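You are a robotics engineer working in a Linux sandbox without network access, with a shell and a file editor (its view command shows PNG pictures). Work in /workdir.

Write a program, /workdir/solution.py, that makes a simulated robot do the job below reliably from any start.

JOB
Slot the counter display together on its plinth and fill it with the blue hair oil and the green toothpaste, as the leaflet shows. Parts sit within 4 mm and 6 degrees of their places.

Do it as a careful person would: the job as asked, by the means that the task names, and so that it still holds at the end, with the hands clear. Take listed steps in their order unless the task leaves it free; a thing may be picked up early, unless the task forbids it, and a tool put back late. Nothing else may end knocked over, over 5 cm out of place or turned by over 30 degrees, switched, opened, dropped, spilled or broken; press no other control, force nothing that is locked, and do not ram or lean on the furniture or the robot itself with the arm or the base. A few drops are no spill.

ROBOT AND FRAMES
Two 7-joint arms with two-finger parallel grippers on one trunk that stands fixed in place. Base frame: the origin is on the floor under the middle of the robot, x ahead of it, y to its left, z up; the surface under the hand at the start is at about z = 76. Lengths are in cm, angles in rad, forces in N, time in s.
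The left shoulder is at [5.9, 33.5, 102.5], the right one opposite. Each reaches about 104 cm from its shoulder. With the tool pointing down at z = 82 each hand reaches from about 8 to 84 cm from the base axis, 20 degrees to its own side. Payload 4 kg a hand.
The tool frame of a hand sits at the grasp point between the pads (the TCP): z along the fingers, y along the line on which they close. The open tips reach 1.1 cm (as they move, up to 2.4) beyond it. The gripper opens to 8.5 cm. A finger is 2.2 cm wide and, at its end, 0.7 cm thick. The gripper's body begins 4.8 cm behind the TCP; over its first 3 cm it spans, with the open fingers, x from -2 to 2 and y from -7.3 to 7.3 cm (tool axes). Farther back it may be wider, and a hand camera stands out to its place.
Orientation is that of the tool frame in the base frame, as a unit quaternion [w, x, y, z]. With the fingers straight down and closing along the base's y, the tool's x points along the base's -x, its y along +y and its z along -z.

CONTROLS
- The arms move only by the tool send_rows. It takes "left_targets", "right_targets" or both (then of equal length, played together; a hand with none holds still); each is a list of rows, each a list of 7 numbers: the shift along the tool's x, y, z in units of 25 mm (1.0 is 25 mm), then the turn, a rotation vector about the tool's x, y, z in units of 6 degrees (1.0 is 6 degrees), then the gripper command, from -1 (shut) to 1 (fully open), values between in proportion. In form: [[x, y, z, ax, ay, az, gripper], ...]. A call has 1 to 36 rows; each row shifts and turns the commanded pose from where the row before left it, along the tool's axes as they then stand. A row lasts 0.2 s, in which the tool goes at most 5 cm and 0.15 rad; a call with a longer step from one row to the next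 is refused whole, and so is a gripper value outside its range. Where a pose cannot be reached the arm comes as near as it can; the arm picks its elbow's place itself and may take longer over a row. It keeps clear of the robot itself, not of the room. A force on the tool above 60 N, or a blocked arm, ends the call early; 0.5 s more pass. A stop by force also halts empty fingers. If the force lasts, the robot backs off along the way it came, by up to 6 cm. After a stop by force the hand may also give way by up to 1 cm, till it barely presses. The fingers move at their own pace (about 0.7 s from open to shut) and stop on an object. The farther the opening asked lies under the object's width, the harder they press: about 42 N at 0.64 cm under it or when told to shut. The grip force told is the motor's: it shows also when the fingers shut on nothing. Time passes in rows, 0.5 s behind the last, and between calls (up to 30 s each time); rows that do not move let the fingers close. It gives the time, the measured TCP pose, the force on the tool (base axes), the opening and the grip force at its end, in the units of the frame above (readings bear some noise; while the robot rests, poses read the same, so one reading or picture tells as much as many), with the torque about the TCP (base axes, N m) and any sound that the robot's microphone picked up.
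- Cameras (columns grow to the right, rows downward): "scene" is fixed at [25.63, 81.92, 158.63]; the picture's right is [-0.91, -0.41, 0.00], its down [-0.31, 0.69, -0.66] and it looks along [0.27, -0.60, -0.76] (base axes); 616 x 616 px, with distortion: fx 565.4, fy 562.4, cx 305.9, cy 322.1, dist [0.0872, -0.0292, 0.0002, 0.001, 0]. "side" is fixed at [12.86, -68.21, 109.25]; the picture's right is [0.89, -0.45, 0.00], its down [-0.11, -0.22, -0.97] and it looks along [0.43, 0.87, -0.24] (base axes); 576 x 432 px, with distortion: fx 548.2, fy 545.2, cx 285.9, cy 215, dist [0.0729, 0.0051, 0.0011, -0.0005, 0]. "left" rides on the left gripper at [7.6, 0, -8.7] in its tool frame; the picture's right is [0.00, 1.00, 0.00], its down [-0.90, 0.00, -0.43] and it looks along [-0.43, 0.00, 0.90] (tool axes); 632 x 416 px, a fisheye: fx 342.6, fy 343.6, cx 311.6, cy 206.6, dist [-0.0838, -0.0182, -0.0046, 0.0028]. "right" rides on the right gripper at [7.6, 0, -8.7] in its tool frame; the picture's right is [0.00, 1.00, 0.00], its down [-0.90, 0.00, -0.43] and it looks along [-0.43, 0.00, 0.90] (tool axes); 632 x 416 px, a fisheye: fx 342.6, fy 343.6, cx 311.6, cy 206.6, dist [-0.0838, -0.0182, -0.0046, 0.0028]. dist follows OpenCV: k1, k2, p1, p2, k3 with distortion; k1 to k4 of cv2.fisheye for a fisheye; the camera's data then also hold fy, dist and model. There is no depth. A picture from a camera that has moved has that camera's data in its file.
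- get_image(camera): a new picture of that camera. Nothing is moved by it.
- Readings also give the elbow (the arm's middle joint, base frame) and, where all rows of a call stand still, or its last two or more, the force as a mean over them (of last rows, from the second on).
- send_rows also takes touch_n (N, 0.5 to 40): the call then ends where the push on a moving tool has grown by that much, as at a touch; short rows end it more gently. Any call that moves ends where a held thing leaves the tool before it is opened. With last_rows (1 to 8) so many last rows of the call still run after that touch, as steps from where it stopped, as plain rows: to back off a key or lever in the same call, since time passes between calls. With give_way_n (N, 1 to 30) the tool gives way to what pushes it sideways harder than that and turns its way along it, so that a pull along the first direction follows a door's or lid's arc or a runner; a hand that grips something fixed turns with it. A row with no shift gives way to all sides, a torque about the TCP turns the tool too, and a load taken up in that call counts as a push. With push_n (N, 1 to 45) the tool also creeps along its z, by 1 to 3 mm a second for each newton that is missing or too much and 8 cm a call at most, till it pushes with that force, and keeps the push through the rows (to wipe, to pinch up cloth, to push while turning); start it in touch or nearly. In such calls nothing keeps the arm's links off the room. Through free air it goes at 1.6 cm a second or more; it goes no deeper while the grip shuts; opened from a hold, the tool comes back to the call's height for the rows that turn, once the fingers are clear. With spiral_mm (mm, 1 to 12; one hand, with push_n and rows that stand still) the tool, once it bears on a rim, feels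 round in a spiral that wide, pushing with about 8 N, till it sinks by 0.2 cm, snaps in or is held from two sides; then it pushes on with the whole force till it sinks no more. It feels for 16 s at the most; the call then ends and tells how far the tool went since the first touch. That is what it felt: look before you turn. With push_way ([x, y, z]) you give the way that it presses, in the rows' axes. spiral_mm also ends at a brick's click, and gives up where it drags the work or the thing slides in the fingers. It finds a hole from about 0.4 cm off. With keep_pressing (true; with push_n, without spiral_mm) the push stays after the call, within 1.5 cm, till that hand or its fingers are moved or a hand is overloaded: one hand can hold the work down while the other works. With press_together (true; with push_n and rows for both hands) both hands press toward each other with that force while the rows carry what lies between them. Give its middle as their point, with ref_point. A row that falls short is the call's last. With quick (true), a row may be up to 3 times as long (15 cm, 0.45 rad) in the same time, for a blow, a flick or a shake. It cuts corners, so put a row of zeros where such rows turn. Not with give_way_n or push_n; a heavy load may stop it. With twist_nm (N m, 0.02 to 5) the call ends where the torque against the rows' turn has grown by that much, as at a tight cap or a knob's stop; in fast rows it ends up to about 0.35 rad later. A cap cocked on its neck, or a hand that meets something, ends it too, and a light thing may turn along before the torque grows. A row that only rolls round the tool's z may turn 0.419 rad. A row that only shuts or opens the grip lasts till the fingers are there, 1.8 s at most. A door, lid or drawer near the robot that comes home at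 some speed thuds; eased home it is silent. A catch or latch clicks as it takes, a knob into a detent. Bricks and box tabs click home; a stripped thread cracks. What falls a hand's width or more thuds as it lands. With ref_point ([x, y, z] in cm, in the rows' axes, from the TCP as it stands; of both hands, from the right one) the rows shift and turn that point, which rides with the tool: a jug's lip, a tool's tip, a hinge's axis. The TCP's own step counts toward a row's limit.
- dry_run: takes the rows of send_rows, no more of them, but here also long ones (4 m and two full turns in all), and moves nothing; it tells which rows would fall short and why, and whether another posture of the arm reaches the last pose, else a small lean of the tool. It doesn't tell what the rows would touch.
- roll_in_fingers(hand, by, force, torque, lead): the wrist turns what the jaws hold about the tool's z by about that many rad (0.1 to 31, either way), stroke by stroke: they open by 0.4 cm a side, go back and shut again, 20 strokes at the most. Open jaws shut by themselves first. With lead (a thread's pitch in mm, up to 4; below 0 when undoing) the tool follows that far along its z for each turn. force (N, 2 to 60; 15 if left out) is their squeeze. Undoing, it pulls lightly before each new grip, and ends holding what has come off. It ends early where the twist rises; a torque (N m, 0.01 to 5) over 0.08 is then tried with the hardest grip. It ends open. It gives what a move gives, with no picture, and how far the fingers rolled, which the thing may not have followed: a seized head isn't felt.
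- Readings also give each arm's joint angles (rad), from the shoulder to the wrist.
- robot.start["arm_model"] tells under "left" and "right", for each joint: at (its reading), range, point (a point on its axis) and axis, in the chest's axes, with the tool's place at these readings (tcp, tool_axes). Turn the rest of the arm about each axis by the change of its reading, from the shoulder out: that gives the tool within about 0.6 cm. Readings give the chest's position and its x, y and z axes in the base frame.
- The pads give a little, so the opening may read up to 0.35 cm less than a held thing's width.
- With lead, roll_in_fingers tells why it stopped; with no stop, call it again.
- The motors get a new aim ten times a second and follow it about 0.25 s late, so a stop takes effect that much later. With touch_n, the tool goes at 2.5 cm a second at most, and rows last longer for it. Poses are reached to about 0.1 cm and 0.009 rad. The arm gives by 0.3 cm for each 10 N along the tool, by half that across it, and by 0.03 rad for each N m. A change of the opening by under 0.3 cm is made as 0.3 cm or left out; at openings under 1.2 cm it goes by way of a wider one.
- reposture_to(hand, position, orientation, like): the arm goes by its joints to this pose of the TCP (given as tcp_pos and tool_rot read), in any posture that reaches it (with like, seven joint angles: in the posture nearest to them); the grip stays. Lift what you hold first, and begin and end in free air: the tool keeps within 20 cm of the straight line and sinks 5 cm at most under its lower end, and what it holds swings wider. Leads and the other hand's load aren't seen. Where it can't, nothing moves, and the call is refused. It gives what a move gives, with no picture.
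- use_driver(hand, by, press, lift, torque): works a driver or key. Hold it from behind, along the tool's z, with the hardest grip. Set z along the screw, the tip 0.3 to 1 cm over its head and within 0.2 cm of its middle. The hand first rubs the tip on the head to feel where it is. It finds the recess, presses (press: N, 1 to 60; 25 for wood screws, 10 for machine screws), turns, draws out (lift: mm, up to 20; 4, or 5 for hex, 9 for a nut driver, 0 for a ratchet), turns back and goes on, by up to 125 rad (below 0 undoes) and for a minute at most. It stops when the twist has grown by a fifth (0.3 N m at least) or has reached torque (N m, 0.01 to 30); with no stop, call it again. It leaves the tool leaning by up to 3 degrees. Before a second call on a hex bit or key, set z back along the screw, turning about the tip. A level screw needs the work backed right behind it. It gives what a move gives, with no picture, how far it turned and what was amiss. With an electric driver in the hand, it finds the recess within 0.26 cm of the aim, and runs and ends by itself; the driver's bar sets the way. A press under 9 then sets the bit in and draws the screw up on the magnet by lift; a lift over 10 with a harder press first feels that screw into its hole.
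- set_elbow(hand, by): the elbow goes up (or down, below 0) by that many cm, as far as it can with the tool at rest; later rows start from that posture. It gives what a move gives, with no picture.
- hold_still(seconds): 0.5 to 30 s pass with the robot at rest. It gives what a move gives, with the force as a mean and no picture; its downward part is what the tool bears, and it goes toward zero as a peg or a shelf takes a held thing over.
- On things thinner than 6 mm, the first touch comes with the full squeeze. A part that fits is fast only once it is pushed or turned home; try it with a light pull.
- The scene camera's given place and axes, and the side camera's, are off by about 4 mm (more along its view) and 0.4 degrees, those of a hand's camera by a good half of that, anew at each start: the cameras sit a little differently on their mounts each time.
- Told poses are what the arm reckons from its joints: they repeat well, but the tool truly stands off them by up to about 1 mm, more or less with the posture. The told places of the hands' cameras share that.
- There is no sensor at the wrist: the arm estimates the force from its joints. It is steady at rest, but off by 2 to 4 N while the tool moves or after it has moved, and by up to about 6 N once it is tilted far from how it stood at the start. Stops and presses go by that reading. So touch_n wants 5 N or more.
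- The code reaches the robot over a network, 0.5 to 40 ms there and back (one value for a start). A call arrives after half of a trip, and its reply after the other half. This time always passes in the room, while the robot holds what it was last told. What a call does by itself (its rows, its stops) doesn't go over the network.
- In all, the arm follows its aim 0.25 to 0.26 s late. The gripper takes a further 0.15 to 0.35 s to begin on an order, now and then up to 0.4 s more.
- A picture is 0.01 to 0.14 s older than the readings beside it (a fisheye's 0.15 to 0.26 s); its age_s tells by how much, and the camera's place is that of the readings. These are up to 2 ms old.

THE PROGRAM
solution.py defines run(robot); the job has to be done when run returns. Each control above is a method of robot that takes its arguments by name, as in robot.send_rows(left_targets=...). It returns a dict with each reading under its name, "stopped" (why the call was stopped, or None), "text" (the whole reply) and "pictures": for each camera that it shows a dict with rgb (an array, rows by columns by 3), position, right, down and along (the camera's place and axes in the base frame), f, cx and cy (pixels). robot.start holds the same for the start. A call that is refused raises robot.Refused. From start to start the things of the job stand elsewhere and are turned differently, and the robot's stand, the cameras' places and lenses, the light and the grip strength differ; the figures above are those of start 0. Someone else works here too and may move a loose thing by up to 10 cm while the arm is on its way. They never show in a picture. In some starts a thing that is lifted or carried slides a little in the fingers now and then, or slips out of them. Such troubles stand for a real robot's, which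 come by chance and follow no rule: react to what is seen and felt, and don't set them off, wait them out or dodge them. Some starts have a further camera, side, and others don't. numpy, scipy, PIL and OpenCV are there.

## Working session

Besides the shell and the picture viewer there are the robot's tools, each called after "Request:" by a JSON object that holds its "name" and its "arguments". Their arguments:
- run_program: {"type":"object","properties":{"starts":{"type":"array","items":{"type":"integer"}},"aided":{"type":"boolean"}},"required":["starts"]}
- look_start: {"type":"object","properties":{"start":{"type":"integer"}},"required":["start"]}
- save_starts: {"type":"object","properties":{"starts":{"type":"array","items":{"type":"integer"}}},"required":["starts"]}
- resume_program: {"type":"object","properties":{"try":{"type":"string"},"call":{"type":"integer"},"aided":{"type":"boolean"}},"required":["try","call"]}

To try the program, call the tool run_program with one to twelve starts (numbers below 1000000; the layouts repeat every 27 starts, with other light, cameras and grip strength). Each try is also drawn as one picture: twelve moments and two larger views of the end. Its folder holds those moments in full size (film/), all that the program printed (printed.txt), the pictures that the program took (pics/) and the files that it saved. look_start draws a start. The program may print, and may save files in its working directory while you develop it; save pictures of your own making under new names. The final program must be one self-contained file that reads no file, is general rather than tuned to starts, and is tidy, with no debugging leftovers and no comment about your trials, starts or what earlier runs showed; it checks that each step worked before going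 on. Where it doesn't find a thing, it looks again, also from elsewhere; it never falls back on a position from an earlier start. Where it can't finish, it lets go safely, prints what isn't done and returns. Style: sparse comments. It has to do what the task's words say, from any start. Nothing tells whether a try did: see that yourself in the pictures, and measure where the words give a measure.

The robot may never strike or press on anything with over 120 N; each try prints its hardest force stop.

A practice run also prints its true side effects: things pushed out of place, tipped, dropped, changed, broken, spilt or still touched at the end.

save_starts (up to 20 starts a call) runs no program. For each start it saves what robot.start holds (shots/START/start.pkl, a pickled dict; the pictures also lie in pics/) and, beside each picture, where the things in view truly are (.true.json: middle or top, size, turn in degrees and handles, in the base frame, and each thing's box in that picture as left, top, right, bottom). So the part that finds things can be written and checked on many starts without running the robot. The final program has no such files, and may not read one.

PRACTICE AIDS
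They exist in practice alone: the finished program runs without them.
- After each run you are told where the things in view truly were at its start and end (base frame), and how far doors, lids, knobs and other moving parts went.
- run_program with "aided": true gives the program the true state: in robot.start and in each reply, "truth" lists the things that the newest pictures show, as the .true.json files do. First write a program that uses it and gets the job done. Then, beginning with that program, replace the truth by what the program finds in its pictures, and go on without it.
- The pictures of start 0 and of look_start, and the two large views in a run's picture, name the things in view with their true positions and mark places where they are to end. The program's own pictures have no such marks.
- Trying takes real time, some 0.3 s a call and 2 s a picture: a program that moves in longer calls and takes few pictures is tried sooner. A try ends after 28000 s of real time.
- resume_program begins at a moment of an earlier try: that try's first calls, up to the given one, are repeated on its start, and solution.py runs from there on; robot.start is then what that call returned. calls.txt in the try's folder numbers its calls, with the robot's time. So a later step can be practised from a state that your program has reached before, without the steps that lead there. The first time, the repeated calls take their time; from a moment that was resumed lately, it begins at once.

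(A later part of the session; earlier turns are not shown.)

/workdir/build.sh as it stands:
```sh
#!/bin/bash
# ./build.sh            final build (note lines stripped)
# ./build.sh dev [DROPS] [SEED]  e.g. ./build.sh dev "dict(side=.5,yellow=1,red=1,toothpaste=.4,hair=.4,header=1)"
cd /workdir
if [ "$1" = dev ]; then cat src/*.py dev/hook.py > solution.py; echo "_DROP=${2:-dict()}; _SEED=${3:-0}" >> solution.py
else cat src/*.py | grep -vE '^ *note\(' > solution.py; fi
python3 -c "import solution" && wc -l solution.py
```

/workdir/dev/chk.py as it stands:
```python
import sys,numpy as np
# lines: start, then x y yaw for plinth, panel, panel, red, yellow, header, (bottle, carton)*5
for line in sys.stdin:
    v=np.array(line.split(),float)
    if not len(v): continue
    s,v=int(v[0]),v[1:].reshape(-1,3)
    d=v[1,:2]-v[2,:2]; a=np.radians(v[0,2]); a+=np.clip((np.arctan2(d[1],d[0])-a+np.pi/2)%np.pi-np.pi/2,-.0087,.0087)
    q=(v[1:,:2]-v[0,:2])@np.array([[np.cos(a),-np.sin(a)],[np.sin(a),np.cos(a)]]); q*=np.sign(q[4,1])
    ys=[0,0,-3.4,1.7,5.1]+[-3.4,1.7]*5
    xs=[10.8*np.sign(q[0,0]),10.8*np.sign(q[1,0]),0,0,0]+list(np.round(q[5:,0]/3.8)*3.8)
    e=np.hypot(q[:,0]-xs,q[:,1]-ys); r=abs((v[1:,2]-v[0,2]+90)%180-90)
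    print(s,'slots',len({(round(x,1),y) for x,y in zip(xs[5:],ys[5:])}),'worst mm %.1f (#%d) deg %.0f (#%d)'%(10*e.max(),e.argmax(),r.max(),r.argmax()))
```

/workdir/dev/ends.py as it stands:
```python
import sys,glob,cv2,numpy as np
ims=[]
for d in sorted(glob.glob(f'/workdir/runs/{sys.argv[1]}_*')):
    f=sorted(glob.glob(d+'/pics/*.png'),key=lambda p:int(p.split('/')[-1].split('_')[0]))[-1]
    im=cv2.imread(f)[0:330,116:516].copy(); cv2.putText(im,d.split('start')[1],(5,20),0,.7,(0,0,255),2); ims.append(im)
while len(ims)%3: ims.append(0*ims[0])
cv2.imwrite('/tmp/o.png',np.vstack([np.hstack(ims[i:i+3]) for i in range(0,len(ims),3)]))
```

Request:
{"name": "run_program", "arguments": {"starts": [22,49,17,10,24,26], "aided": true}}

```text
start 22: the program ran to its end; ended at 448 s after 315 calls; force stops 0; side effects: none; picture: runs/041_start22/film.png
truly, at the start (base frame, cm): display plinth middle [49.5, 14.4, 77.1], turned 2.0 degrees; blue side panel middle [54.8, 42.7, 84.8], turned -100.0 degrees; blue side panel middle [53.4, 34.9, 84.8], turned -100.0 degrees; red shelf middle [39.7, -15.1, 77.8], turned -78.0 degrees; yellow shelf middle [47.1, -13.5, 77.8], turned -78.0 degrees; header card middle [37.6, 40.4, 80.2], turned -91.0 degrees; blue hair oil bottle middle [61.2, -12.4, 81.8], turned -98.0 degrees; green toothpaste carton middle [67.2, -13.2, 82.1], turned -98.0 degrees; blue hair oil bottle middle [60.6, -17.1, 81.8], turned -98.0 degrees; green toothpaste carton middle [66.5, -18.0, 82.1], turned -98.0 degrees; blue hair oil bottle middle [59.9, -21.9, 81.8], turned -98.0 degrees; green toothpaste carton middle [65.9, -22.7, 82.1], turned -98.0 degrees; blue hair oil bottle middle [59.3, -26.6, 81.8], turned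 -98.0 degrees; green toothpaste carton middle [65.2, -27.5, 82.1], turned -98.0 degrees; blue hair oil bottle middle [58.6, -31.4, 81.8], turned -98.0 degrees; green toothpaste carton middle [64.6, -32.2, 82.1], turned -98.0 degrees
truly, at the end (base frame, cm): display plinth middle [49.5, 14.4, 77.1], turned 2.0 degrees; blue side panel middle [60.3, 14.7, 84.8], turned 2.0 degrees; blue side panel middle [38.8, 14.0, 84.8], turned 2.0 degrees; red shelf middle [49.7, 11.0, 81.4], turned -178.0 degrees; yellow shelf middle [49.5, 16.0, 83.4], turned 2.0 degrees; header card middle [37.6, 40.4, 80.2], turned -91.0 degrees; blue hair oil bottle middle [61.2, -12.4, 81.8], turned -98.0 degrees; green toothpaste carton middle [67.2, -13.2, 82.1], turned -98.0 degrees; blue hair oil bottle middle [60.6, -17.1, 81.8], turned -98.0 degrees; green toothpaste carton middle [66.5, -18.0, 82.1], turned -98.0 degrees; blue hair oil bottle middle [59.9, -21.9, 81.8], turned -98.0 degrees; green toothpaste carton middle [65.9, -22.7, 82.1], turned -98.0 degrees; blue hair oil bottle middle [59.3, -26.6, 81.8], turned -98.0 degrees; green toothpaste carton middle [65.2, -27.5, 82.1], turned -98.0 degrees; blue hair oil bottle middle [58.6, -31.4, 81.8], turned -98.0 degrees; green toothpaste carton middle [64.6, -32.2, 82.1], turned -98.0 degrees
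197: the red shelf slipped out of the fingers
Setback: the red shelf slipped out of the fingers.
250: the red shelf slipped out of the fingers
Setback: the red shelf slipped out of the fingers.
EXC =thing)
    ~~~~^^^^^^^^^^^^^^^^^^^^^^^^^^^^^^^^^^^^^^^^^
  File "solution.py", line 2096, in note
    if a[0]=='PLACED' and len(tb.placed)>=_DROP.get('upto',99): raise RuntimeError('upto')
                                                                ^^^^^^^^^^^^^^^^^^^^^^^^^^
RuntimeError: upto

Stopped: upto. Not in place: toothpaste carton, toothpaste carton, toothpaste carton, toothpaste carton, toothpaste carton, hair oil bottle, hair oil bottle, hair oil bottle, hair oil bottle, hair oil bottle, header card.
placed 4 worst [.13 180.00]

start 49: the program ran to its end; ended at 378 s after 267 calls; force stops 0; side effects: none; picture: runs/041_start49/film.png
truly, at the start (base frame, cm): display plinth middle [49.5, 14.4, 77.1], turned 2.0 degrees; blue side panel middle [54.8, 42.7, 84.8], turned -100.0 degrees; blue side panel middle [53.4, 34.9, 84.8], turned -100.0 degrees; red shelf middle [39.7, -15.1, 77.8], turned -78.0 degrees; yellow shelf middle [47.1, -13.5, 77.8], turned -78.0 degrees; header card middle [37.6, 40.4, 80.2], turned -91.0 degrees; blue hair oil bottle middle [61.2, -12.4, 81.8], turned -98.0 degrees; green toothpaste carton middle [67.2, -13.2, 82.1], turned -98.0 degrees; blue hair oil bottle middle [60.6, -17.1, 81.8], turned -98.0 degrees; green toothpaste carton middle [66.5, -18.0, 82.1], turned -98.0 degrees; blue hair oil bottle middle [59.9, -21.9, 81.8], turned -98.0 degrees; green toothpaste carton middle [65.9, -22.7, 82.1], turned -98.0 degrees; blue hair oil bottle middle [59.3, -26.6, 81.8], turned -98.0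 degrees; green toothpaste carton middle [65.2, -27.5, 82.1], turned -98.0 degrees; blue hair oil bottle middle [58.6, -31.4, 81.8], turned -98.0 degrees; green toothpaste carton middle [64.6, -32.2, 82.1], turned -98.0 degrees
truly, at the end (base frame, cm): display plinth middle [49.5, 14.4, 77.1], turned 2.0 degrees; blue side panel middle [60.3, 14.7, 84.8], turned 2.0 degrees; blue side panel middle [38.8, 14.1, 84.8], turned 2.0 degrees; red shelf middle [49.6, 11.1, 81.4], turned 2.0 degrees; yellow shelf middle [49.5, 16.1, 83.4], turned 2.0 degrees; header card middle [37.6, 40.4, 80.2], turned -91.0 degrees; blue hair oil bottle middle [61.2, -12.4, 81.8], turned -98.0 degrees; green toothpaste carton middle [67.2, -13.2, 82.1], turned -98.0 degrees; blue hair oil bottle middle [60.6, -17.1, 81.8], turned -98.0 degrees; green toothpaste carton middle [66.5, -18.0, 82.1], turned -98.0 degrees; blue hair oil bottle middle [59.9, -21.9, 81.8], turned -98.0 degrees; green toothpaste carton middle [65.9, -22.7, 82.1], turned -98.0 degrees; blue hair oil bottle middle [59.3, -26.6, 81.8], turned -98.0 degrees; green toothpaste carton middle [65.2, -27.5, 82.1], turned -98.0 degrees; blue hair oil bottle middle [58.6, -31.4, 81.8], turned -98.0 degrees; green toothpaste carton middle [64.6, -32.2, 82.1], turned -98.0 degrees
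198: the red shelf slipped out of the fingers
Setback: the red shelf slipped out of the fingers.
EXC =thing)
    ~~~~^^^^^^^^^^^^^^^^^^^^^^^^^^^^^^^^^^^^^^^^^
  File "solution.py", line 2096, in note
    if a[0]=='PLACED' and len(tb.placed)>=_DROP.get('upto',99): raise RuntimeError('upto')
                                                                ^^^^^^^^^^^^^^^^^^^^^^^^^^
RuntimeError: upto

Stopped: upto. Not in place: toothpaste carton, toothpaste carton, toothpaste carton, toothpaste carton, toothpaste carton, hair oil bottle, hair oil bottle, hair oil bottle, hair oil bottle, hair oil bottle, header card.
placed 4 worst [.13 .00]

start 17: the program ran to its end; ended at 422 s after 280 calls; force stops 0; side effects: none; picture: runs/041_start17/film.png
truly, at the start (base frame, cm): display plinth middle [44.0, 23.3, 77.1], turned 93.0 degrees; blue side panel middle [51.3, 53.8, 84.8], turned -88.0 degrees; blue side panel middle [51.6, 45.8, 84.8], turned -88.0 degrees; red shelf middle [40.2, -4.8, 77.8], turned -81.0 degrees; yellow shelf middle [47.7, -3.6, 77.8], turned -81.0 degrees; header card middle [39.0, 51.7, 80.2], turned -93.0 degrees; blue hair oil bottle middle [58.2, 8.6, 81.8], turned -81.0 degrees; green toothpaste carton middle [64.2, 9.5, 82.1], turned -81.0 degrees; blue hair oil bottle middle [58.9, 3.8, 81.8], turned -81.0 degrees; green toothpaste carton middle [64.9, 4.7, 82.1], turned -81.0 degrees; blue hair oil bottle middle [59.7, -0.9, 81.8], turned -81.0 degrees; green toothpaste carton middle [65.6, 0.0, 82.1], turned -81.0 degrees; blue hair oil bottle middle [60.4, -5.7, 81.8], turned -81.0 degrees; green toothpaste carton middle [66.3, -4.8, 82.1], turned -81.0 degrees; blue hair oil bottle middle [61.1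, -10.4, 81.8], turned -81.0 degrees; green toothpaste carton middle [67.0, -9.5, 82.1], turned -81.0 degrees
truly, at the end (base frame, cm): display plinth middle [44.0, 23.3, 77.1], turned 93.0 degrees; blue side panel middle [43.3, 34.1, 84.8], turned -86.0 degrees; blue side panel middle [44.7, 12.6, 84.8], turned -87.0 degrees; red shelf middle [40.6, 23.1, 81.4], turned -86.0 degrees; yellow shelf middle [45.8, 23.4, 83.4], turned -86.0 degrees; header card middle [39.0, 51.7, 80.2], turned -93.0 degrees; blue hair oil bottle middle [58.2, 8.6, 81.8], turned -81.0 degrees; green toothpaste carton middle [64.2, 9.5, 82.1], turned -81.0 degrees; blue hair oil bottle middle [58.9, 3.8, 81.8], turned -81.0 degrees; green toothpaste carton middle [64.9, 4.7, 82.1], turned -81.0 degrees; blue hair oil bottle middle [59.7, -0.9, 81.8], turned -81.0 degrees; green toothpaste carton middle [65.6, 0.0, 82.1], turned -81.0 degrees; blue hair oil bottle middle [60.4, -5.7, 81.8], turned -81.0 degrees; green toothpaste carton middle [66.3, -4.8, 82.1], turned -81.0 degrees; blue hair oil bottle middle [61.1, -10.4, 81.8], turned -81.0 degrees; green toothpaste carton middle [67.0, -9.5, 82.1], turned -81.0 degrees
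210: the red shelf slipped out of the fingers
Setback: the red shelf slipped out of the fingers.
EXC =thing)
    ~~~~^^^^^^^^^^^^^^^^^^^^^^^^^^^^^^^^^^^^^^^^^
  File "solution.py", line 2096, in note
    if a[0]=='PLACED' and len(tb.placed)>=_DROP.get('upto',99): raise RuntimeError('upto')
                                                                ^^^^^^^^^^^^^^^^^^^^^^^^^^
RuntimeError: upto

Stopped: upto. Not in place: toothpaste carton, toothpaste carton, toothpaste carton, toothpaste carton, toothpaste carton, hair oil bottle, hair oil bottle, hair oil bottle, hair oil bottle, hair oil bottle, header card.
placed 4 worst [.17 1.00]

start 10: the program ran to its end; ended at 387 s after 266 calls; force stops 0; side effects: none; picture: runs/041_start10/film.png
truly, at the start (base frame, cm): display plinth middle [59.1, 14.3, 77.1], turned -70.0 degrees; blue side panel middle [60.6, 50.5, 84.8], turned -58.0 degrees; blue side panel middle [64.8, 43.7, 84.8], turned -58.0 degrees; red shelf middle [50.6, -19.1, 77.8], turned -88.0 degrees; yellow shelf middle [58.1, -18.8, 77.8], turned -88.0 degrees; header card middle [45.9, 47.1, 80.2], turned -85.0 degrees; blue hair oil bottle middle [66.7, -6.4, 81.8], turned -90.0 degrees; green toothpaste carton middle [72.7, -6.5, 82.1], turned -90.0 degrees; blue hair oil bottle middle [66.7, -11.2, 81.8], turned -90.0 degrees; green toothpaste carton middle [72.7, -11.3, 82.1], turned -90.0 degrees; blue hair oil bottle middle [66.7, -16.0, 81.8], turned -90.0 degrees; green toothpaste carton middle [72.7, -16.1, 82.1], turned -90.0 degrees; blue hair oil bottle middle [66.6, -20.8, 81.8], turned -90.0 degrees; green toothpaste carton middle [72.6, -20.9, 82.1], turned -90.0 degrees; blue hair oil bottle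 middle [66.6, -25.6, 81.8], turned -90.0 degrees; green toothpaste carton middle [72.6, -25.7, 82.1], turned -90.0 degrees
truly, at the end (base frame, cm): display plinth middle [59.1, 14.3, 77.1], turned -70.0 degrees; blue side panel middle [55.4, 24.4, 84.8], turned -70.0 degrees; blue side panel middle [62.7, 4.2, 84.8], turned -70.0 degrees; red shelf middle [55.8, 13.2, 81.4], turned -70.0 degrees; yellow shelf middle [60.7, 14.8, 83.4], turned -70.0 degrees; header card middle [45.9, 47.1, 80.2], turned -85.0 degrees; blue hair oil bottle middle [66.7, -6.4, 81.8], turned -90.0 degrees; green toothpaste carton middle [72.7, -6.5, 82.1], turned -90.0 degrees; blue hair oil bottle middle [66.7, -11.2, 81.8], turned -90.0 degrees; green toothpaste carton middle [72.7, -11.3, 82.1], turned -90.0 degrees; blue hair oil bottle middle [66.7, -16.0, 81.8], turned -90.0 degrees; green toothpaste carton middle [72.7, -16.1, 82.1], turned -90.0 degrees; blue hair oil bottle middle [66.6, -20.8, 81.8], turned -90.0 degrees; green toothpaste carton middle [72.6, -20.9, 82.1], turned -90.0 degrees; blue hair oil bottle middle [66.6, -25.6, 81.8], turned -90.0 degrees; green toothpaste carton middle [72.6, -25.7, 82.1], turned -90.0 degrees
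197: the red shelf slipped out of the fingers
Setback: the red shelf slipped out of the fingers.
EXC =thing)
    ~~~~^^^^^^^^^^^^^^^^^^^^^^^^^^^^^^^^^^^^^^^^^
  File "solution.py", line 2096, in note
    if a[0]=='PLACED' and len(tb.placed)>=_DROP.get('upto',99): raise RuntimeError('upto')
                                                                ^^^^^^^^^^^^^^^^^^^^^^^^^^
RuntimeError: upto

Stopped: upto. Not in place: toothpaste carton, toothpaste carton, toothpaste carton, toothpaste carton, toothpaste carton, hair oil bottle, hair oil bottle, hair oil bottle, hair oil bottle, hair oil bottle, header card.
placed 4 worst [.13 .00]

start 24: the program ran to its end; ended at 395 s after 285 calls; force stops 0; side effects: none; picture: runs/041_start24/film.png
truly, at the start (base frame, cm): display plinth middle [61.5, 23.6, 77.1], turned -94.0 degrees; blue side panel middle [64.3, 56.0, 84.8], turned -74.0 degrees; blue side panel middle [66.5, 48.3, 84.8], turned -74.0 degrees; red shelf middle [49.6, -9.4, 77.8], turned -85.0 degrees; yellow shelf middle [57.1, -8.8, 77.8], turned -85.0 degrees; header card middle [47.7, 52.2, 80.2], turned -101.0 degrees; blue hair oil bottle middle [68.0, -1.0, 81.8], turned -92.0 degrees; green toothpaste carton middle [74.0, -1.3, 82.1], turned -92.0 degrees; blue hair oil bottle middle [67.8, -5.8, 81.8], turned -92.0 degrees; green toothpaste carton middle [73.8, -6.1, 82.1], turned -92.0 degrees; blue hair oil bottle middle [67.6, -10.6, 81.8], turned -92.0 degrees; green toothpaste carton middle [73.6, -10.9, 82.1], turned -92.0 degrees; blue hair oil bottle middle [67.4, -15.4, 81.8], turned -92.0 degrees; green toothpaste carton middle [73.3, -15.7, 82.1], turned -92.0 degrees; blue hair oil bottle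 middle [67.1, -20.2, 81.8], turned -92.0 degrees; green toothpaste carton middle [73.1, -20.5, 82.1], turned -92.0 degrees
truly, at the end (base frame, cm): display plinth middle [61.5, 23.6, 77.1], turned -94.0 degrees; blue side panel middle [62.2, 34.3, 84.8], turned -94.0 degrees; blue side panel middle [60.8, 12.9, 84.8], turned -94.0 degrees; red shelf middle [58.1, 23.8, 81.4], turned -94.0 degrees; yellow shelf middle [63.2, 23.5, 83.4], turned -94.0 degrees; header card middle [47.7, 52.2, 80.2], turned -101.0 degrees; blue hair oil bottle middle [68.0, -1.0, 81.8], turned -92.0 degrees; green toothpaste carton middle [74.0, -1.3, 82.1], turned -92.0 degrees; blue hair oil bottle middle [67.8, -5.8, 81.8], turned -92.0 degrees; green toothpaste carton middle [73.8, -6.1, 82.1], turned -92.0 degrees; blue hair oil bottle middle [67.6, -10.6, 81.8], turned -92.0 degrees; green toothpaste carton middle [73.6, -10.9, 82.1], turned -92.0 degrees; blue hair oil bottle middle [67.4, -15.4, 81.8], turned -92.0 degrees; green toothpaste carton middle [73.3, -15.7, 82.1], turned -92.0 degrees; blue hair oil bottle middle [67.1, -20.2, 81.8], turned -92.0 degrees; green toothpaste carton middle [73.1, -20.5, 82.1], turned -92.0 degrees
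212: the red shelf slipped out of the fingers
Setback: the red shelf slipped out of the fingers.
EXC =thing)
    ~~~~^^^^^^^^^^^^^^^^^^^^^^^^^^^^^^^^^^^^^^^^^
  File "solution.py", line 2096, in note
    if a[0]=='PLACED' and len(tb.placed)>=_DROP.get('upto',99): raise RuntimeError('upto')
                                                                ^^^^^^^^^^^^^^^^^^^^^^^^^^
RuntimeError: upto

Stopped: upto. Not in place: toothpaste carton, toothpaste carton, toothpaste carton, toothpaste carton, toothpaste carton, hair oil bottle, hair oil bottle, hair oil bottle, hair oil bottle, hair oil bottle, header card.
placed 4 worst [.10 .00]

start 26: the program ran to its end; ended at 397 s after 279 calls; force stops 0; side effects: none; picture: runs/041_start26/film.png
truly, at the start (base frame, cm): display plinth middle [56.1, 23.5, 77.1], turned -16.0 degrees; blue side panel middle [62.8, 55.3, 84.8], turned -100.0 degrees; blue side panel middle [61.4, 47.4, 84.8], turned -100.0 degrees; red shelf middle [51.4, -14.1, 77.8], turned -87.0 degrees; yellow shelf middle [59.0, -13.8, 77.8], turned -87.0 degrees; header card middle [47.4, 51.3, 80.2], turned -80.0 degrees; blue hair oil bottle middle [67.4, 4.6, 81.8], turned -93.0 degrees; green toothpaste carton middle [73.3, 4.3, 82.1], turned -93.0 degrees; blue hair oil bottle middle [67.1, -0.2, 81.8], turned -93.0 degrees; green toothpaste carton middle [73.1, -0.5, 82.1], turned -93.0 degrees; blue hair oil bottle middle [66.8, -5.0, 81.8], turned -93.0 degrees; green toothpaste carton middle [72.8, -5.3, 82.1], turned -93.0 degrees; blue hair oil bottle middle [66.6, -9.8, 81.8], turned -93.0 degrees; green toothpaste carton middle [72.6, -10.1, 82.1], turned -93.0 degrees; blue hair oil bottle middle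 [66.3, -14.6, 81.8], turned -93.0 degrees; green toothpaste carton middle [72.3, -14.9, 82.1], turned -93.0 degrees
truly, at the end (base frame, cm): display plinth middle [56.1, 23.5, 77.1], turned -16.0 degrees; blue side panel middle [66.5, 20.5, 84.8], turned -16.0 degrees; blue side panel middle [45.7, 26.5, 84.8], turned -16.0 degrees; red shelf middle [55.2, 20.2, 81.4], turned -16.0 degrees; yellow shelf middle [56.6, 25.1, 83.4], turned 164.0 degrees; header card middle [47.4, 51.3, 80.2], turned -80.0 degrees; blue hair oil bottle middle [67.4, 4.6, 81.8], turned -93.0 degrees; green toothpaste carton middle [73.3, 4.3, 82.1], turned -93.0 degrees; blue hair oil bottle middle [67.1, -0.2, 81.8], turned -93.0 degrees; green toothpaste carton middle [73.1, -0.5, 82.1], turned -93.0 degrees; blue hair oil bottle middle [66.8, -5.0, 81.8], turned -93.0 degrees; green toothpaste carton middle [72.8, -5.3, 82.1], turned -93.0 degrees; blue hair oil bottle middle [66.6, -9.8, 81.8], turned -93.0 degrees; green toothpaste carton middle [72.6, -10.1, 82.1], turned -93.0 degrees; blue hair oil bottle middle [66.3, -14.6, 81.8], turned -93.0 degrees; green toothpaste carton middle [72.3, -14.9, 82.1], turned -93.0 degrees
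200: the red shelf slipped out of the fingers
Setback: the red shelf slipped out of the fingers.
EXC =thing)
    ~~~~^^^^^^^^^^^^^^^^^^^^^^^^^^^^^^^^^^^^^^^^^
  File "solution.py", line 2096, in note
    if a[0]=='PLACED' and len(tb.placed)>=_DROP.get('upto',99): raise RuntimeError('upto')
                                                                ^^^^^^^^^^^^^^^^^^^^^^^^^^
RuntimeError: upto

Stopped: upto. Not in place: toothpaste carton, toothpaste carton, toothpaste carton, toothpaste carton, toothpaste carton, hair oil bottle, hair oil bottle, hair oil bottle, hair oil bottle, hair oil bottle, header card.
placed 4 worst [.07 .00]
```

```bash
cd /workdir; ./build.sh && cp solution.py dev/final_v10.py && rm -rf /tmp/src_v10 && cp -r src /tmp/src_v10 && python3 dev/lint.py | tail -8; grep -n -E "note\(|_DROP|pickle|open\(" solution.py; diff dev/final_v9.py solution.py
```

```text
2009 solution.py
undefined shape in top
undefined pinch in top
undefined side in top
undefined tilt in top
odd attrs ['Refused', 'as_matrix', 'as_quat', 'as_rotvec', 'create_group', 'default_rng', 'dry_run', 'from_matrix', 'from_quat', 'from_rotvec', 'gaussian_filter', 'gaussian_filter1d', 'get_image', 'hold_still', 'islice', 'map_coordinates', 'product', 'reposture_to', 'send_rows']
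unused []
unused local search {'score'}
1185a1186
> LIFT = 6.5
1295c1296
<                 out += reaching(cost + lever / 15, grasp.at(inv(place) @ T, opening), T, 6.5, None, turn)
---
>                 out += reaching(cost + lever / 15, grasp.at(inv(place) @ T, opening), T, LIFT, None, turn)
1406,1407c1407,1408
<     def route(self, hand, goal):
<         """A way to the goal that keeps the hand and its load clear of everything, and that the arm can follow."""
---
>     def route(self, hand, goal, shift=0):
>         """A way to the goal, after the shift, that keeps the hand and its load clear of everything, and that the arm can follow."""
1409c1410
<         start = arms.aim[hand]
---
>         start = shifted(arms.aim[hand], shift)
1641c1642
<         """The next part and how to take it. A pinch that has come to nothing twice is left out while there are others."""
---
>         """The next part, how to take it and how to set it. A pinch that has come to nothing twice is left out while there are others."""
1658c1659
<                         return thing, pick
---
>                         return thing, pick, put
1692a1694,1706
>     def way_inward(self, goal):
>         """The shift that raises a held shelf slantwise, away from the table's front edge, without making its way on much higher."""
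>         table, (hand, thing, grasp) = self.table, self.hold
>         points = apply(thing.T, np.vstack([thing.shape.hull, apply(grasp.T, hand_points(grasp.width))]))
>         obstacles, slant, options = table.obstacles(thing), X + Z / 2, [(-np.inf, 0)]
>         for length in np.arange(0, min(table.homes[thing][0].stand.T[0, 3] + 4 - thing.middle[0], 8), 1.75):
>             if length and obstacles.gap(points + length * slant, 3) < length / 4:
>                 break
>             poses = self.route(hand, goal, length * X + LIFT * Z)
>             if poses and strain(hand, poses[0]) < 0.9:
>                 options.append((length - max(T[2, 3] for T in poses), length))
>         return max(options)[1] * slant
> 
1695c1709
<         thing, (_, hand, grasp, T, _, turn) = self.choose(things, vary)
---
>         thing, (_, hand, grasp, T, _, turn), put = self.choose(things, vary)
1706a1721,1722
>         if thing.shape in SHELVES and put and not out.any():
>             out = self.way_inward(shifted(put.T, (TAB + 3) * Z))
1708c1724
<         stopped = arms.follow(hand, glide(start, free, step=0.7) + glide(free, shifted(free, max(6.5 - out[2], 3) * Z), step=0.7), touch_n=20)
---
>         stopped = arms.follow(hand, glide(start, free, step=0.7) + glide(free, shifted(free, max(LIFT - out[2], 3) * Z), step=0.7), touch_n=20)
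```

Request:
{"name": "run_program", "arguments": {"starts": [324,325,326,327,328,329]}}

```text
start 324: the program ran to its end; ended at 1154 s after 804 calls; force stops 0; side effects: none; picture: runs/042_start324/film.png
truly, at the start (base frame, cm): display plinth middle [48.3, 18.1, 77.1], turned 161.0 degrees; blue side panel middle [54.1, 48.0, 84.8], turned -102.0 degrees; blue side panel middle [52.4, 40.2, 84.8], turned -102.0 degrees; red shelf middle [41.9, -12.6, 77.8], turned -82.0 degrees; yellow shelf middle [49.4, -11.5, 77.8], turned -82.0 degrees; header card middle [36.5, 47.8, 80.2], turned -96.0 degrees; blue hair oil bottle middle [62.2, -2.2, 81.8], turned -101.0 degrees; green toothpaste carton middle [68.1, -3.4, 82.1], turned -101.0 degrees; blue hair oil bottle middle [61.3, -6.9, 81.8], turned -101.0 degrees; green toothpaste carton middle [67.2, -8.1, 82.1], turned -101.0 degrees; blue hair oil bottle middle [60.4, -11.6, 81.8], turned -101.0 degrees; green toothpaste carton middle [66.3, -12.8, 82.1], turned -101.0 degrees; blue hair oil bottle middle [59.4, -16.4, 81.8], turned -101.0 degrees; green toothpaste carton middle [65.3, -17.5, 82.1], turned -101.0 degrees; blue hair oil bottle middle [58.5, -21.1, 81.8], turned -101.0 degrees; green toothpaste carton middle [64.4, -22.2, 82.1], turned -101.0 degrees
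truly, at the end (base frame, cm): display plinth middle [48.3, 18.1, 77.1], turned 161.0 degrees; blue side panel middle [58.5, 14.6, 84.8], turned -19.0 degrees; blue side panel middle [38.1, 21.6, 84.8], turned -19.0 degrees; red shelf middle [47.2, 14.9, 81.4], turned -19.0 degrees; yellow shelf middle [48.9, 19.7, 83.4], turned -19.0 degrees; header card middle [50.0, 22.9, 92.8], turned 161.0 degrees; blue hair oil bottle middle [54.5, 12.4, 83.4], turned -19.0 degrees; green toothpaste carton middle [56.0, 17.2, 83.7], turned -19.0 degrees; blue hair oil bottle middle [50.8, 13.7, 83.4], turned -19.0 degrees; green toothpaste carton middle [52.5, 18.4, 83.7], turned 161.0 degrees; blue hair oil bottle middle [47.3, 14.9, 83.4], turned -20.0 degrees; green toothpaste carton middle [48.9, 19.6, 83.7], turned -19.0 degrees; blue hair oil bottle middle [43.6, 16.2, 83.4], turned -19.0 degrees; green toothpaste carton middle [45.3, 20.9, 83.7], turned -19.0 degrees; blue hair oil bottle middle [40.0, 17.3, 83.4], turned -19.0 degrees; green toothpaste carton middle [41.7, 22.1, 83.7], turned -20.0 degrees
truly, parts that move: spray bottle trigger turns from 0 (shut) to 20 (open) degrees: -0 at the start, -0 to -0 on the way, -0 at the end
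Setback: the hair oil bottle slipped out of the fingers.

start 325: the program ran to its end; ended at 1052 s after 729 calls; force stops 0; side effects: none; picture: runs/042_start325/film.png
truly, at the start (base frame, cm): display plinth middle [50.8, 20.7, 77.1], turned 40.0 degrees; blue side panel middle [57.4, 50.3, 84.8], turned -97.0 degrees; blue side panel middle [56.4, 42.4, 84.8], turned -97.0 degrees; red shelf middle [46.8, -9.0, 77.8], turned -83.0 degrees; yellow shelf middle [54.3, -8.0, 77.8], turned -83.0 degrees; header card middle [40.3, 48.4, 80.2], turned -86.0 degrees; blue hair oil bottle middle [63.1, -1.4, 81.8], turned -86.0 degrees; green toothpaste carton middle [69.1, -1.0, 82.1], turned -86.0 degrees; blue hair oil bottle middle [63.4, -6.1, 81.8], turned -86.0 degrees; green toothpaste carton middle [69.4, -5.7, 82.1], turned -86.0 degrees; blue hair oil bottle middle [63.8, -10.9, 81.8], turned -86.0 degrees; green toothpaste carton middle [69.8, -10.5, 82.1], turned -86.0 degrees; blue hair oil bottle middle [64.1, -15.7, 81.8], turned -86.0 degrees; green toothpaste carton middle [70.1, -15.3, 82.1], turned -86.0 degrees; blue hair oil bottle middle [64.4, -20.5, 81.8], turned -86.0 degrees; green toothpaste carton middle [70.4, -20.1, 82.1], turned -86.0 degrees
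truly, at the end (base frame, cm): display plinth middle [50.8, 20.7, 77.1], turned 40.0 degrees; blue side panel middle [59.1, 27.6, 84.8], turned -140.0 degrees; blue side panel middle [42.6, 13.7, 84.8], turned -140.0 degrees; red shelf middle [48.6, 23.3, 81.4], turned -140.0 degrees; yellow shelf middle [51.9, 19.3, 83.4], turned -140.0 degrees; header card middle [54.2, 16.8, 92.8], turned -140.0 degrees; blue hair oil bottle middle [54.5, 28.1, 83.4], turned 40.0 degrees; green toothpaste carton middle [57.6, 24.2, 83.7], turned 40.0 degrees; blue hair oil bottle middle [51.6, 25.6, 83.4], turned 41.0 degrees; green toothpaste carton middle [54.8, 21.7, 83.7], turned -139.0 degrees; blue hair oil bottle middle [48.6, 23.2, 83.4], turned 40.0 degrees; green toothpaste carton middle [51.8, 19.3, 83.7], turned -139.0 degrees; blue hair oil bottle middle [45.7, 20.9, 83.4], turned 40.0 degrees; green toothpaste carton middle [48.9, 16.8, 83.7], turned -140.0 degrees; blue hair oil bottle middle [42.8, 18.5, 83.4], turned 40.0 degrees; green toothpaste carton middle [46.2, 14.5, 83.7], turned 40.0 degrees

start 326: the program ran to its end; ended at 1044 s after 793 calls; force stops 0; side effects: none; picture: runs/042_start326/film.png
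truly, at the start (base frame, cm): display plinth middle [49.7, 9.9, 77.1], turned 77.0 degrees; blue side panel middle [51.1, 43.8, 84.8], turned -91.0 degrees; blue side panel middle [50.9, 35.8, 84.8], turned -91.0 degrees; red shelf middle [41.4, -21.5, 77.8], turned -87.0 degrees; yellow shelf middle [49.0, -21.1, 77.8], turned -87.0 degrees; header card middle [36.7, 40.2, 80.2], turned -94.0 degrees; blue hair oil bottle middle [57.4, -11.8, 81.8], turned -85.0 degrees; green toothpaste carton middle [63.3, -11.2, 82.1], turned -85.0 degrees; blue hair oil bottle middle [57.8, -16.5, 81.8], turned -85.0 degrees; green toothpaste carton middle [63.8, -16.0, 82.1], turned -85.0 degrees; blue hair oil bottle middle [58.3, -21.3, 81.8], turned -85.0 degrees; green toothpaste carton middle [64.2, -20.8, 82.1], turned -85.0 degrees; blue hair oil bottle middle [58.7, -26.1, 81.8], turned -85.0 degrees; green toothpaste carton middle [64.7, -25.5, 82.1], turned -85.0 degrees; blue hair oil bottle middle [59.2, -30.9, 81.8], turned -85.0 degrees; green toothpaste carton middle [65.1, -30.3, 82.1], turned -85.0 degrees
truly, at the end (base frame, cm): display plinth middle [49.7, 9.9, 77.1], turned 77.0 degrees; blue side panel middle [52.1, 20.4, 84.8], turned -103.0 degrees; blue side panel middle [47.1, -0.7, 84.8], turned -103.0 degrees; red shelf middle [46.4, 10.6, 81.4], turned -103.0 degrees; yellow shelf middle [51.3, 9.5, 83.4], turned -104.0 degrees; header card middle [54.5, 8.7, 92.8], turned -103.0 degrees; blue hair oil bottle middle [48.2, 18.0, 83.4], turned -103.0 degrees; green toothpaste carton middle [53.1, 16.8, 83.7], turned -104.0 degrees; blue hair oil bottle middle [47.3, 14.2, 83.4], turned -103.0 degrees; green toothpaste carton middle [52.2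, 13.1, 83.7], turned -104.0 degrees; blue hair oil bottle middle [46.4, 10.6, 83.4], turned -103.0 degrees; green toothpaste carton middle [51.2, 9.5, 83.7], turned -104.0 degrees; blue hair oil bottle middle [45.5, 6.9, 83.4], turned -103.0 degrees; green toothpaste carton middle [50.4, 5.8, 83.7], turned -103.0 degrees; blue hair oil bottle middle [44.6, 3.2, 83.4], turned -103.0 degrees; green toothpaste carton middle [49.6, 2.2, 83.7], turned -104.0 degrees

start 327: the program ran to its end; ended at 1040 s after 788 calls; force stops 0; side effects: none; picture: runs/042_start327/film.png
truly, at the start (base frame, cm): display plinth middle [48.0, 20.2, 77.1], turned -83.0 degrees; blue side panel middle [48.9, 49.7, 84.8], turned -106.0 degrees; blue side panel middle [46.7, 42.0, 84.8], turned -106.0 degrees; red shelf middle [39.2, -12.4, 77.8], turned -90.0 degrees; yellow shelf middle [46.8, -12.5, 77.8], turned -90.0 degrees; header card middle [32.3, 42.5, 80.2], turned -73.0 degrees; blue hair oil bottle middle [56.9, -1.8, 81.8], turned -91.0 degrees; green toothpaste carton middle [62.9, -1.8, 82.1], turned -91.0 degrees; blue hair oil bottle middle [56.8, -6.6, 81.8], turned -91.0 degrees; green toothpaste carton middle [62.8, -6.6, 82.1], turned -91.0 degrees; blue hair oil bottle middle [56.8, -11.4, 81.8], turned -91.0 degrees; green toothpaste carton middle [62.8, -11.4, 82.1], turned -91.0 degrees; blue hair oil bottle middle [56.7, -16.2, 81.8], turned -91.0 degrees; green toothpaste carton middle [62.7, -16.2, 82.1], turned -91.0 degrees; blue hair oil bottle middle [56.7, -21.0, 81.8], turned -91.0 degrees; green toothpaste carton middle [62.7, -21.0, 82.1], turned -91.0 degrees
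truly, at the end (base frame, cm): display plinth middle [48.0, 20.2, 77.1], turned -83.0 degrees; blue side panel middle [46.7, 30.9, 84.8], turned -83.0 degrees; blue side panel middle [49.4, 9.5, 84.8], turned -83.0 degrees; red shelf middle [44.7, 19.8, 81.4], turned -83.0 degrees; yellow shelf middle [49.8, 20.4, 83.4], turned -83.0 degrees; header card middle [53.1, 20.8, 92.8], turned -83.0 degrees; blue hair oil bottle middle [43.8, 27.3, 83.4], turned -83.0 degrees; green toothpaste carton middle [48.9, 27.9, 83.7], turned -83.0 degrees; blue hair oil bottle middle [44.3, 23.6, 83.4], turned -83.0 degrees; green toothpaste carton middle [49.4, 24.2, 83.7], turned -84.0 degrees; blue hair oil bottle middle [44.8, 19.9, 83.4], turned -83.0 degrees; green toothpaste carton middle [49.8, 20.4, 83.7], turned -84.0 degrees; blue hair oil bottle middle [45.3, 16.0, 83.4], turned -83.0 degrees; green toothpaste carton middle [50.2, 16.7, 83.7], turned -83.0 degrees; blue hair oil bottle middle [45.7, 12.3, 83.4], turned -83.0 degrees; green toothpaste carton middle [50.7, 12.9, 83.7], turned -83.0 degrees

start 328: the program ran to its end; ended at 1019 s after 732 calls; force stops 0; side effects: none; picture: runs/042_start328/film.png
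truly, at the start (base frame, cm): display plinth middle [47.9, 27.2, 77.1], turned -169.0 degrees; blue side panel middle [52.9, 59.8, 84.8], turned -81.0 degrees; blue side panel middle [54.2, 51.9, 84.8], turned -81.0 degrees; red shelf middle [40.3, 0.1, 77.8], turned -85.0 degrees; yellow shelf middle [47.9, 0.7, 77.8], turned -85.0 degrees; header card middle [40.5, 55.8, 80.2], turned -87.0 degrees; blue hair oil bottle middle [57.5, 9.2, 81.8], turned -79.0 degrees; green toothpaste carton middle [63.4, 10.4, 82.1], turned -79.0 degrees; blue hair oil bottle middle [58.5, 4.5, 81.8], turned -79.0 degrees; green toothpaste carton middle [64.4, 5.7, 82.1], turned -79.0 degrees; blue hair oil bottle middle [59.4, -0.2, 81.8], turned -79.0 degrees; green toothpaste carton middle [65.3, 1.0, 82.1], turned -79.0 degrees; blue hair oil bottle middle [60.4, -4.9, 81.8], turned -79.0 degrees; green toothpaste carton middle [66.3, -3.7, 82.1], turned -79.0 degrees; blue hair oil bottle middle [61.3, -9.6, 81.8], turned -79.0 degrees; green toothpaste carton middle [67.2, -8.4, 82.1], turned -79.0 degrees
truly, at the end (base frame, cm): display plinth middle [47.9, 27.2, 77.1], turned -169.0 degrees; blue side panel middle [58.5, 29.2, 84.8], turned 11.0 degrees; blue side panel middle [37.3, 25.1, 84.8], turned 11.0 degrees; red shelf middle [48.6, 23.8, 81.4], turned 11.0 degrees; yellow shelf middle [47.6, 28.8, 83.4], turned 11.0 degrees; header card middle [46.9, 32.1, 92.8], turned -169.0 degrees; blue hair oil bottle middle [56.0, 25.3, 83.4], turned 11.0 degrees; green toothpaste carton middle [54.9, 30.3, 83.7], turned 11.0 degrees; blue hair oil bottle middle [52.3, 24.6, 83.4], turned 11.0 degrees; green toothpaste carton middle [51.3, 29.6, 83.7], turned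 12.0 degrees; blue hair oil bottle middle [48.6, 23.8, 83.4], turned 11.0 degrees; green toothpaste carton middle [47.5, 28.9, 83.7], turned -168.0 degrees; blue hair oil bottle middle [44.8, 23.1, 83.4], turned 11.0 degrees; green toothpaste carton middle [43.9, 28.1, 83.7], turned -169.0 degrees; blue hair oil bottle middle [41.2, 22.4, 83.4], turned 11.0 degrees; green toothpaste carton middle [40.1, 27.4, 83.7], turned -169.0 degrees

start 329: the program ran to its end; ended at 1186 s after 814 calls; force stops 0; side effects: none; picture: runs/042_start329/film.png
truly, at the start (base frame, cm): display plinth middle [58.0, 27.3, 77.1], turned -103.0 degrees; blue side panel middle [59.8, 59.2, 84.8], turned -118.0 degrees; blue side panel middle [56.0, 52.2, 84.8], turned -118.0 degrees; red shelf middle [50.7, -6.5, 77.8], turned -95.0 degrees; yellow shelf middle [58.3, -7.2, 77.8], turned -95.0 degrees; header card middle [43.3, 54.2, 80.2], turned -85.0 degrees; blue hair oil bottle middle [68.0, 4.0, 81.8], turned -94.0 degrees; green toothpaste carton middle [74.0, 3.6, 82.1], turned -94.0 degrees; blue hair oil bottle middle [67.7, -0.8, 81.8], turned -94.0 degrees; green toothpaste carton middle [73.7, -1.2, 82.1], turned -94.0 degrees; blue hair oil bottle middle [67.3, -5.6, 81.8], turned -94.0 degrees; green toothpaste carton middle [73.3, -6.0, 82.1], turned -94.0 degrees; blue hair oil bottle middle [67.0, -10.3, 81.8], turned -94.0 degrees; green toothpaste carton middle [73.0, -10.8, 82.1], turned -94.0 degrees; blue hair oil bottle middle [66.6, -15.1, 81.8], turned -94.0 degrees; green toothpaste carton middle [72.6, -15.6, 82.1], turned -94.0 degrees
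truly, at the end (base frame, cm): display plinth middle [58.0, 27.3, 77.1], turned -103.0 degrees; blue side panel middle [60.5, 37.8, 84.8], turned -103.0 degrees; blue side panel middle [55.4, 16.7, 84.8], turned -103.0 degrees; red shelf middle [54.7, 28.1, 81.4], turned -104.0 degrees; yellow shelf middle [59.7, 26.8, 83.4], turned -103.0 degrees; header card middle [63.0, 26.1, 92.8], turned -104.0 degrees; blue hair oil bottle middle [56.4, 35.4, 83.4], turned 77.0 degrees; green toothpaste carton middle [61.4, 34.3, 83.7], turned -103.0 degrees; blue hair oil bottle middle [55.6, 31.7, 83.4], turned 77.0 degrees; green toothpaste carton middle [60.6, 30.6, 83.7], turned -103.0 degrees; blue hair oil bottle middle [54.8, 28.0, 83.4], turned 77.0 degrees; green toothpaste carton middle [59.6, 26.8, 83.7], turned -104.0 degrees; blue hair oil bottle middle [53.9, 24.3, 83.4], turned -103.0 degrees; green toothpaste carton middle [58.8, 23.0, 83.7], turned -103.0 degrees; blue hair oil bottle middle [52.9, 20.7, 83.4], turned -103.0 degrees; green toothpaste carton middle [57.9, 19.4, 83.7], turned -103.0 degrees
truly, parts that move: spray bottle trigger turns from 0 (shut) to 20 (open) degrees: -0 at the start, -0 to -0 on the way, -0 at the end
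Setback: the side panel slipped out of the fingers.
```

```bash
cd /workdir && echo "v10:" >> dev/final_results.txt; python3 dev/chk.py <<'E' | tee -a dev/final_results.txt
324 48.3 18.1 161 58.5 14.6 -19 38.1 21.6 -19 47.2 14.9 -19 48.9 19.7 -19 50.0 22.9 161 54.5 12.4 -19 56.0 17.2 -19 50.8 13.7 -19 52.5 18.4 161 47.3 14.9 -20 48.9 19.6 -19 43.6 16.2 -19 45.3 20.9 -19 40.0 17.3 -19 41.7 22.1 -20
325 50.8 20.7 40 59.1 27.6 -140 42.6 13.7 -140 48.6 23.3 -140 51.9 19.3 -140 54.2 16.8 -140 54.5 28.1 40 57.6 24.2 40 51.6 25.6 41 54.8 21.7 -139 48.6 23.2 40 51.8 19.3 -139 45.7 20.9 40 48.9 16.8 -140 42.8 18.5 40 46.2 14.5 40
326 49.7 9.9 77 52.1 20.4 -103 47.1 -0.7 -103 46.4 10.6 -103 51.3 9.5 -104 54.5 8.7 -103 48.2 18.0 -103 53.1 16.8 -104 47.3 14.2 -103 52.2 13.1 -104 46.4 10.6 -103 51.2 9.5 -104 45.5 6.9 -103 50.4 5.8 -103 44.6 3.2 -103 49.6 2.2 -104
327 48.0 20.2 -83 46.7 30.9 -83 49.4 9.5 -83 44.7 19.8 -83 49.8 20.4 -83 53.1 20.8 -83 43.8 27.3 -83 48.9 27.9 -83 44.3 23.6 -83 49.4 24.2 -84 44.8 19.9 -83 49.8 20.4 -84 45.3 16.0 -83 50.2 16.7 -83 45.7 12.3 -83 50.7 12.9 -83
328 47.9 27.2 -169 58.5 29.2 11 37.3 25.1 11 48.6 23.8 11 47.6 28.8 11 46.9 32.1 -169 56.0 25.3 11 54.9 30.3 11 52.3 24.6 11 51.3 29.6 12 48.6 23.8 11 47.5 28.9 -168 44.8 23.1 11 43.9 28.1 -169 41.2 22.4 11 40.1 27.4 -169
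329 58.0 27.3 -103 60.5 37.8 -103 55.4 16.7 -103 54.7 28.1 -104 59.7 26.8 -103 63.0 26.1 -104 56.4 35.4 77 61.4 34.3 -103 55.6 31.7 77 60.6 30.6 -103 54.8 28.0 77 59.6 26.8 -104 53.9 24.3 -103 58.8 23.0 -103 52.9 20.7 -103 57.9 19.4 -103
E
python3 dev/ends.py 042
```

```text
324 slots 10 worst mm 1.2 (#10) deg 1 (#9)
325 slots 10 worst mm 1.8 (#12) deg 1 (#7)
326 slots 10 worst mm 1.8 (#7) deg 1 (#3)
327 slots 10 worst mm 2.1 (#9) deg 1 (#8)
328 slots 10 worst mm 1.4 (#6) deg 1 (#8)
329 slots 10 worst mm 2.1 (#12) deg 1 (#2)
```

View /tmp/o.png

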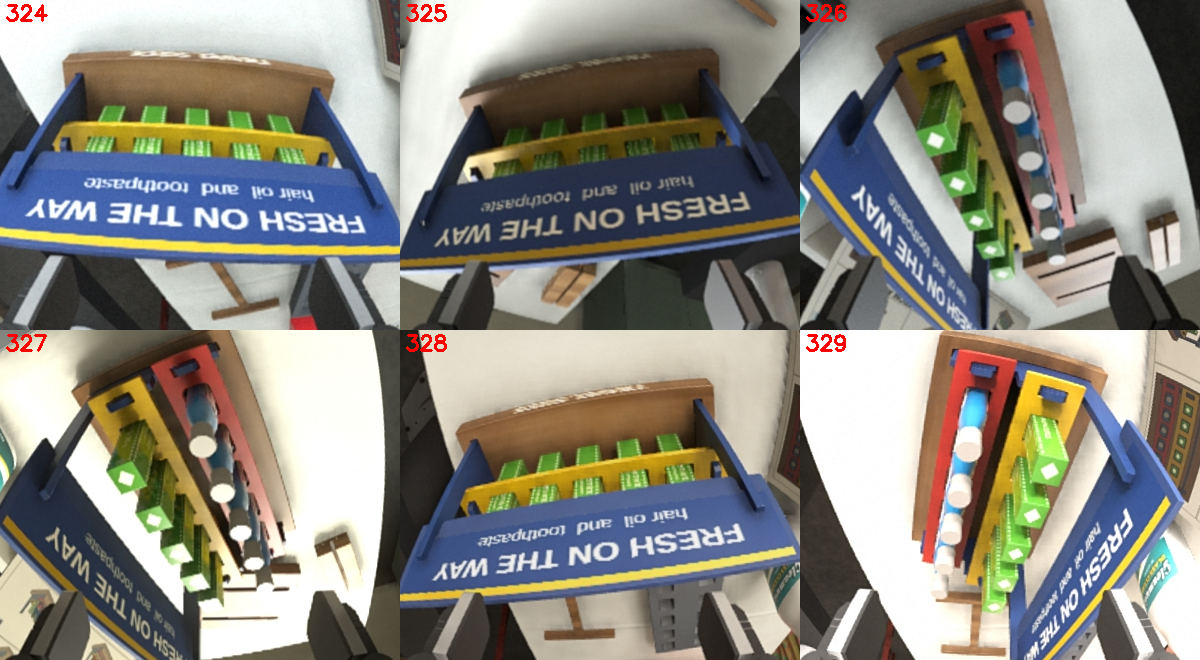

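```bash
cd /workdir && python3 - <<'E'
import glob,cv2,numpy as np
f=sorted(glob.glob('runs/042_start324/pics/*.png'),key=lambda p:int(p.split('/')[-1].split('_')[0]))[-3:-1]
cv2.imwrite('/tmp/o2.png',np.hstack([cv2.imread(x) for x in f]))
E
```

```text
(no output)
```

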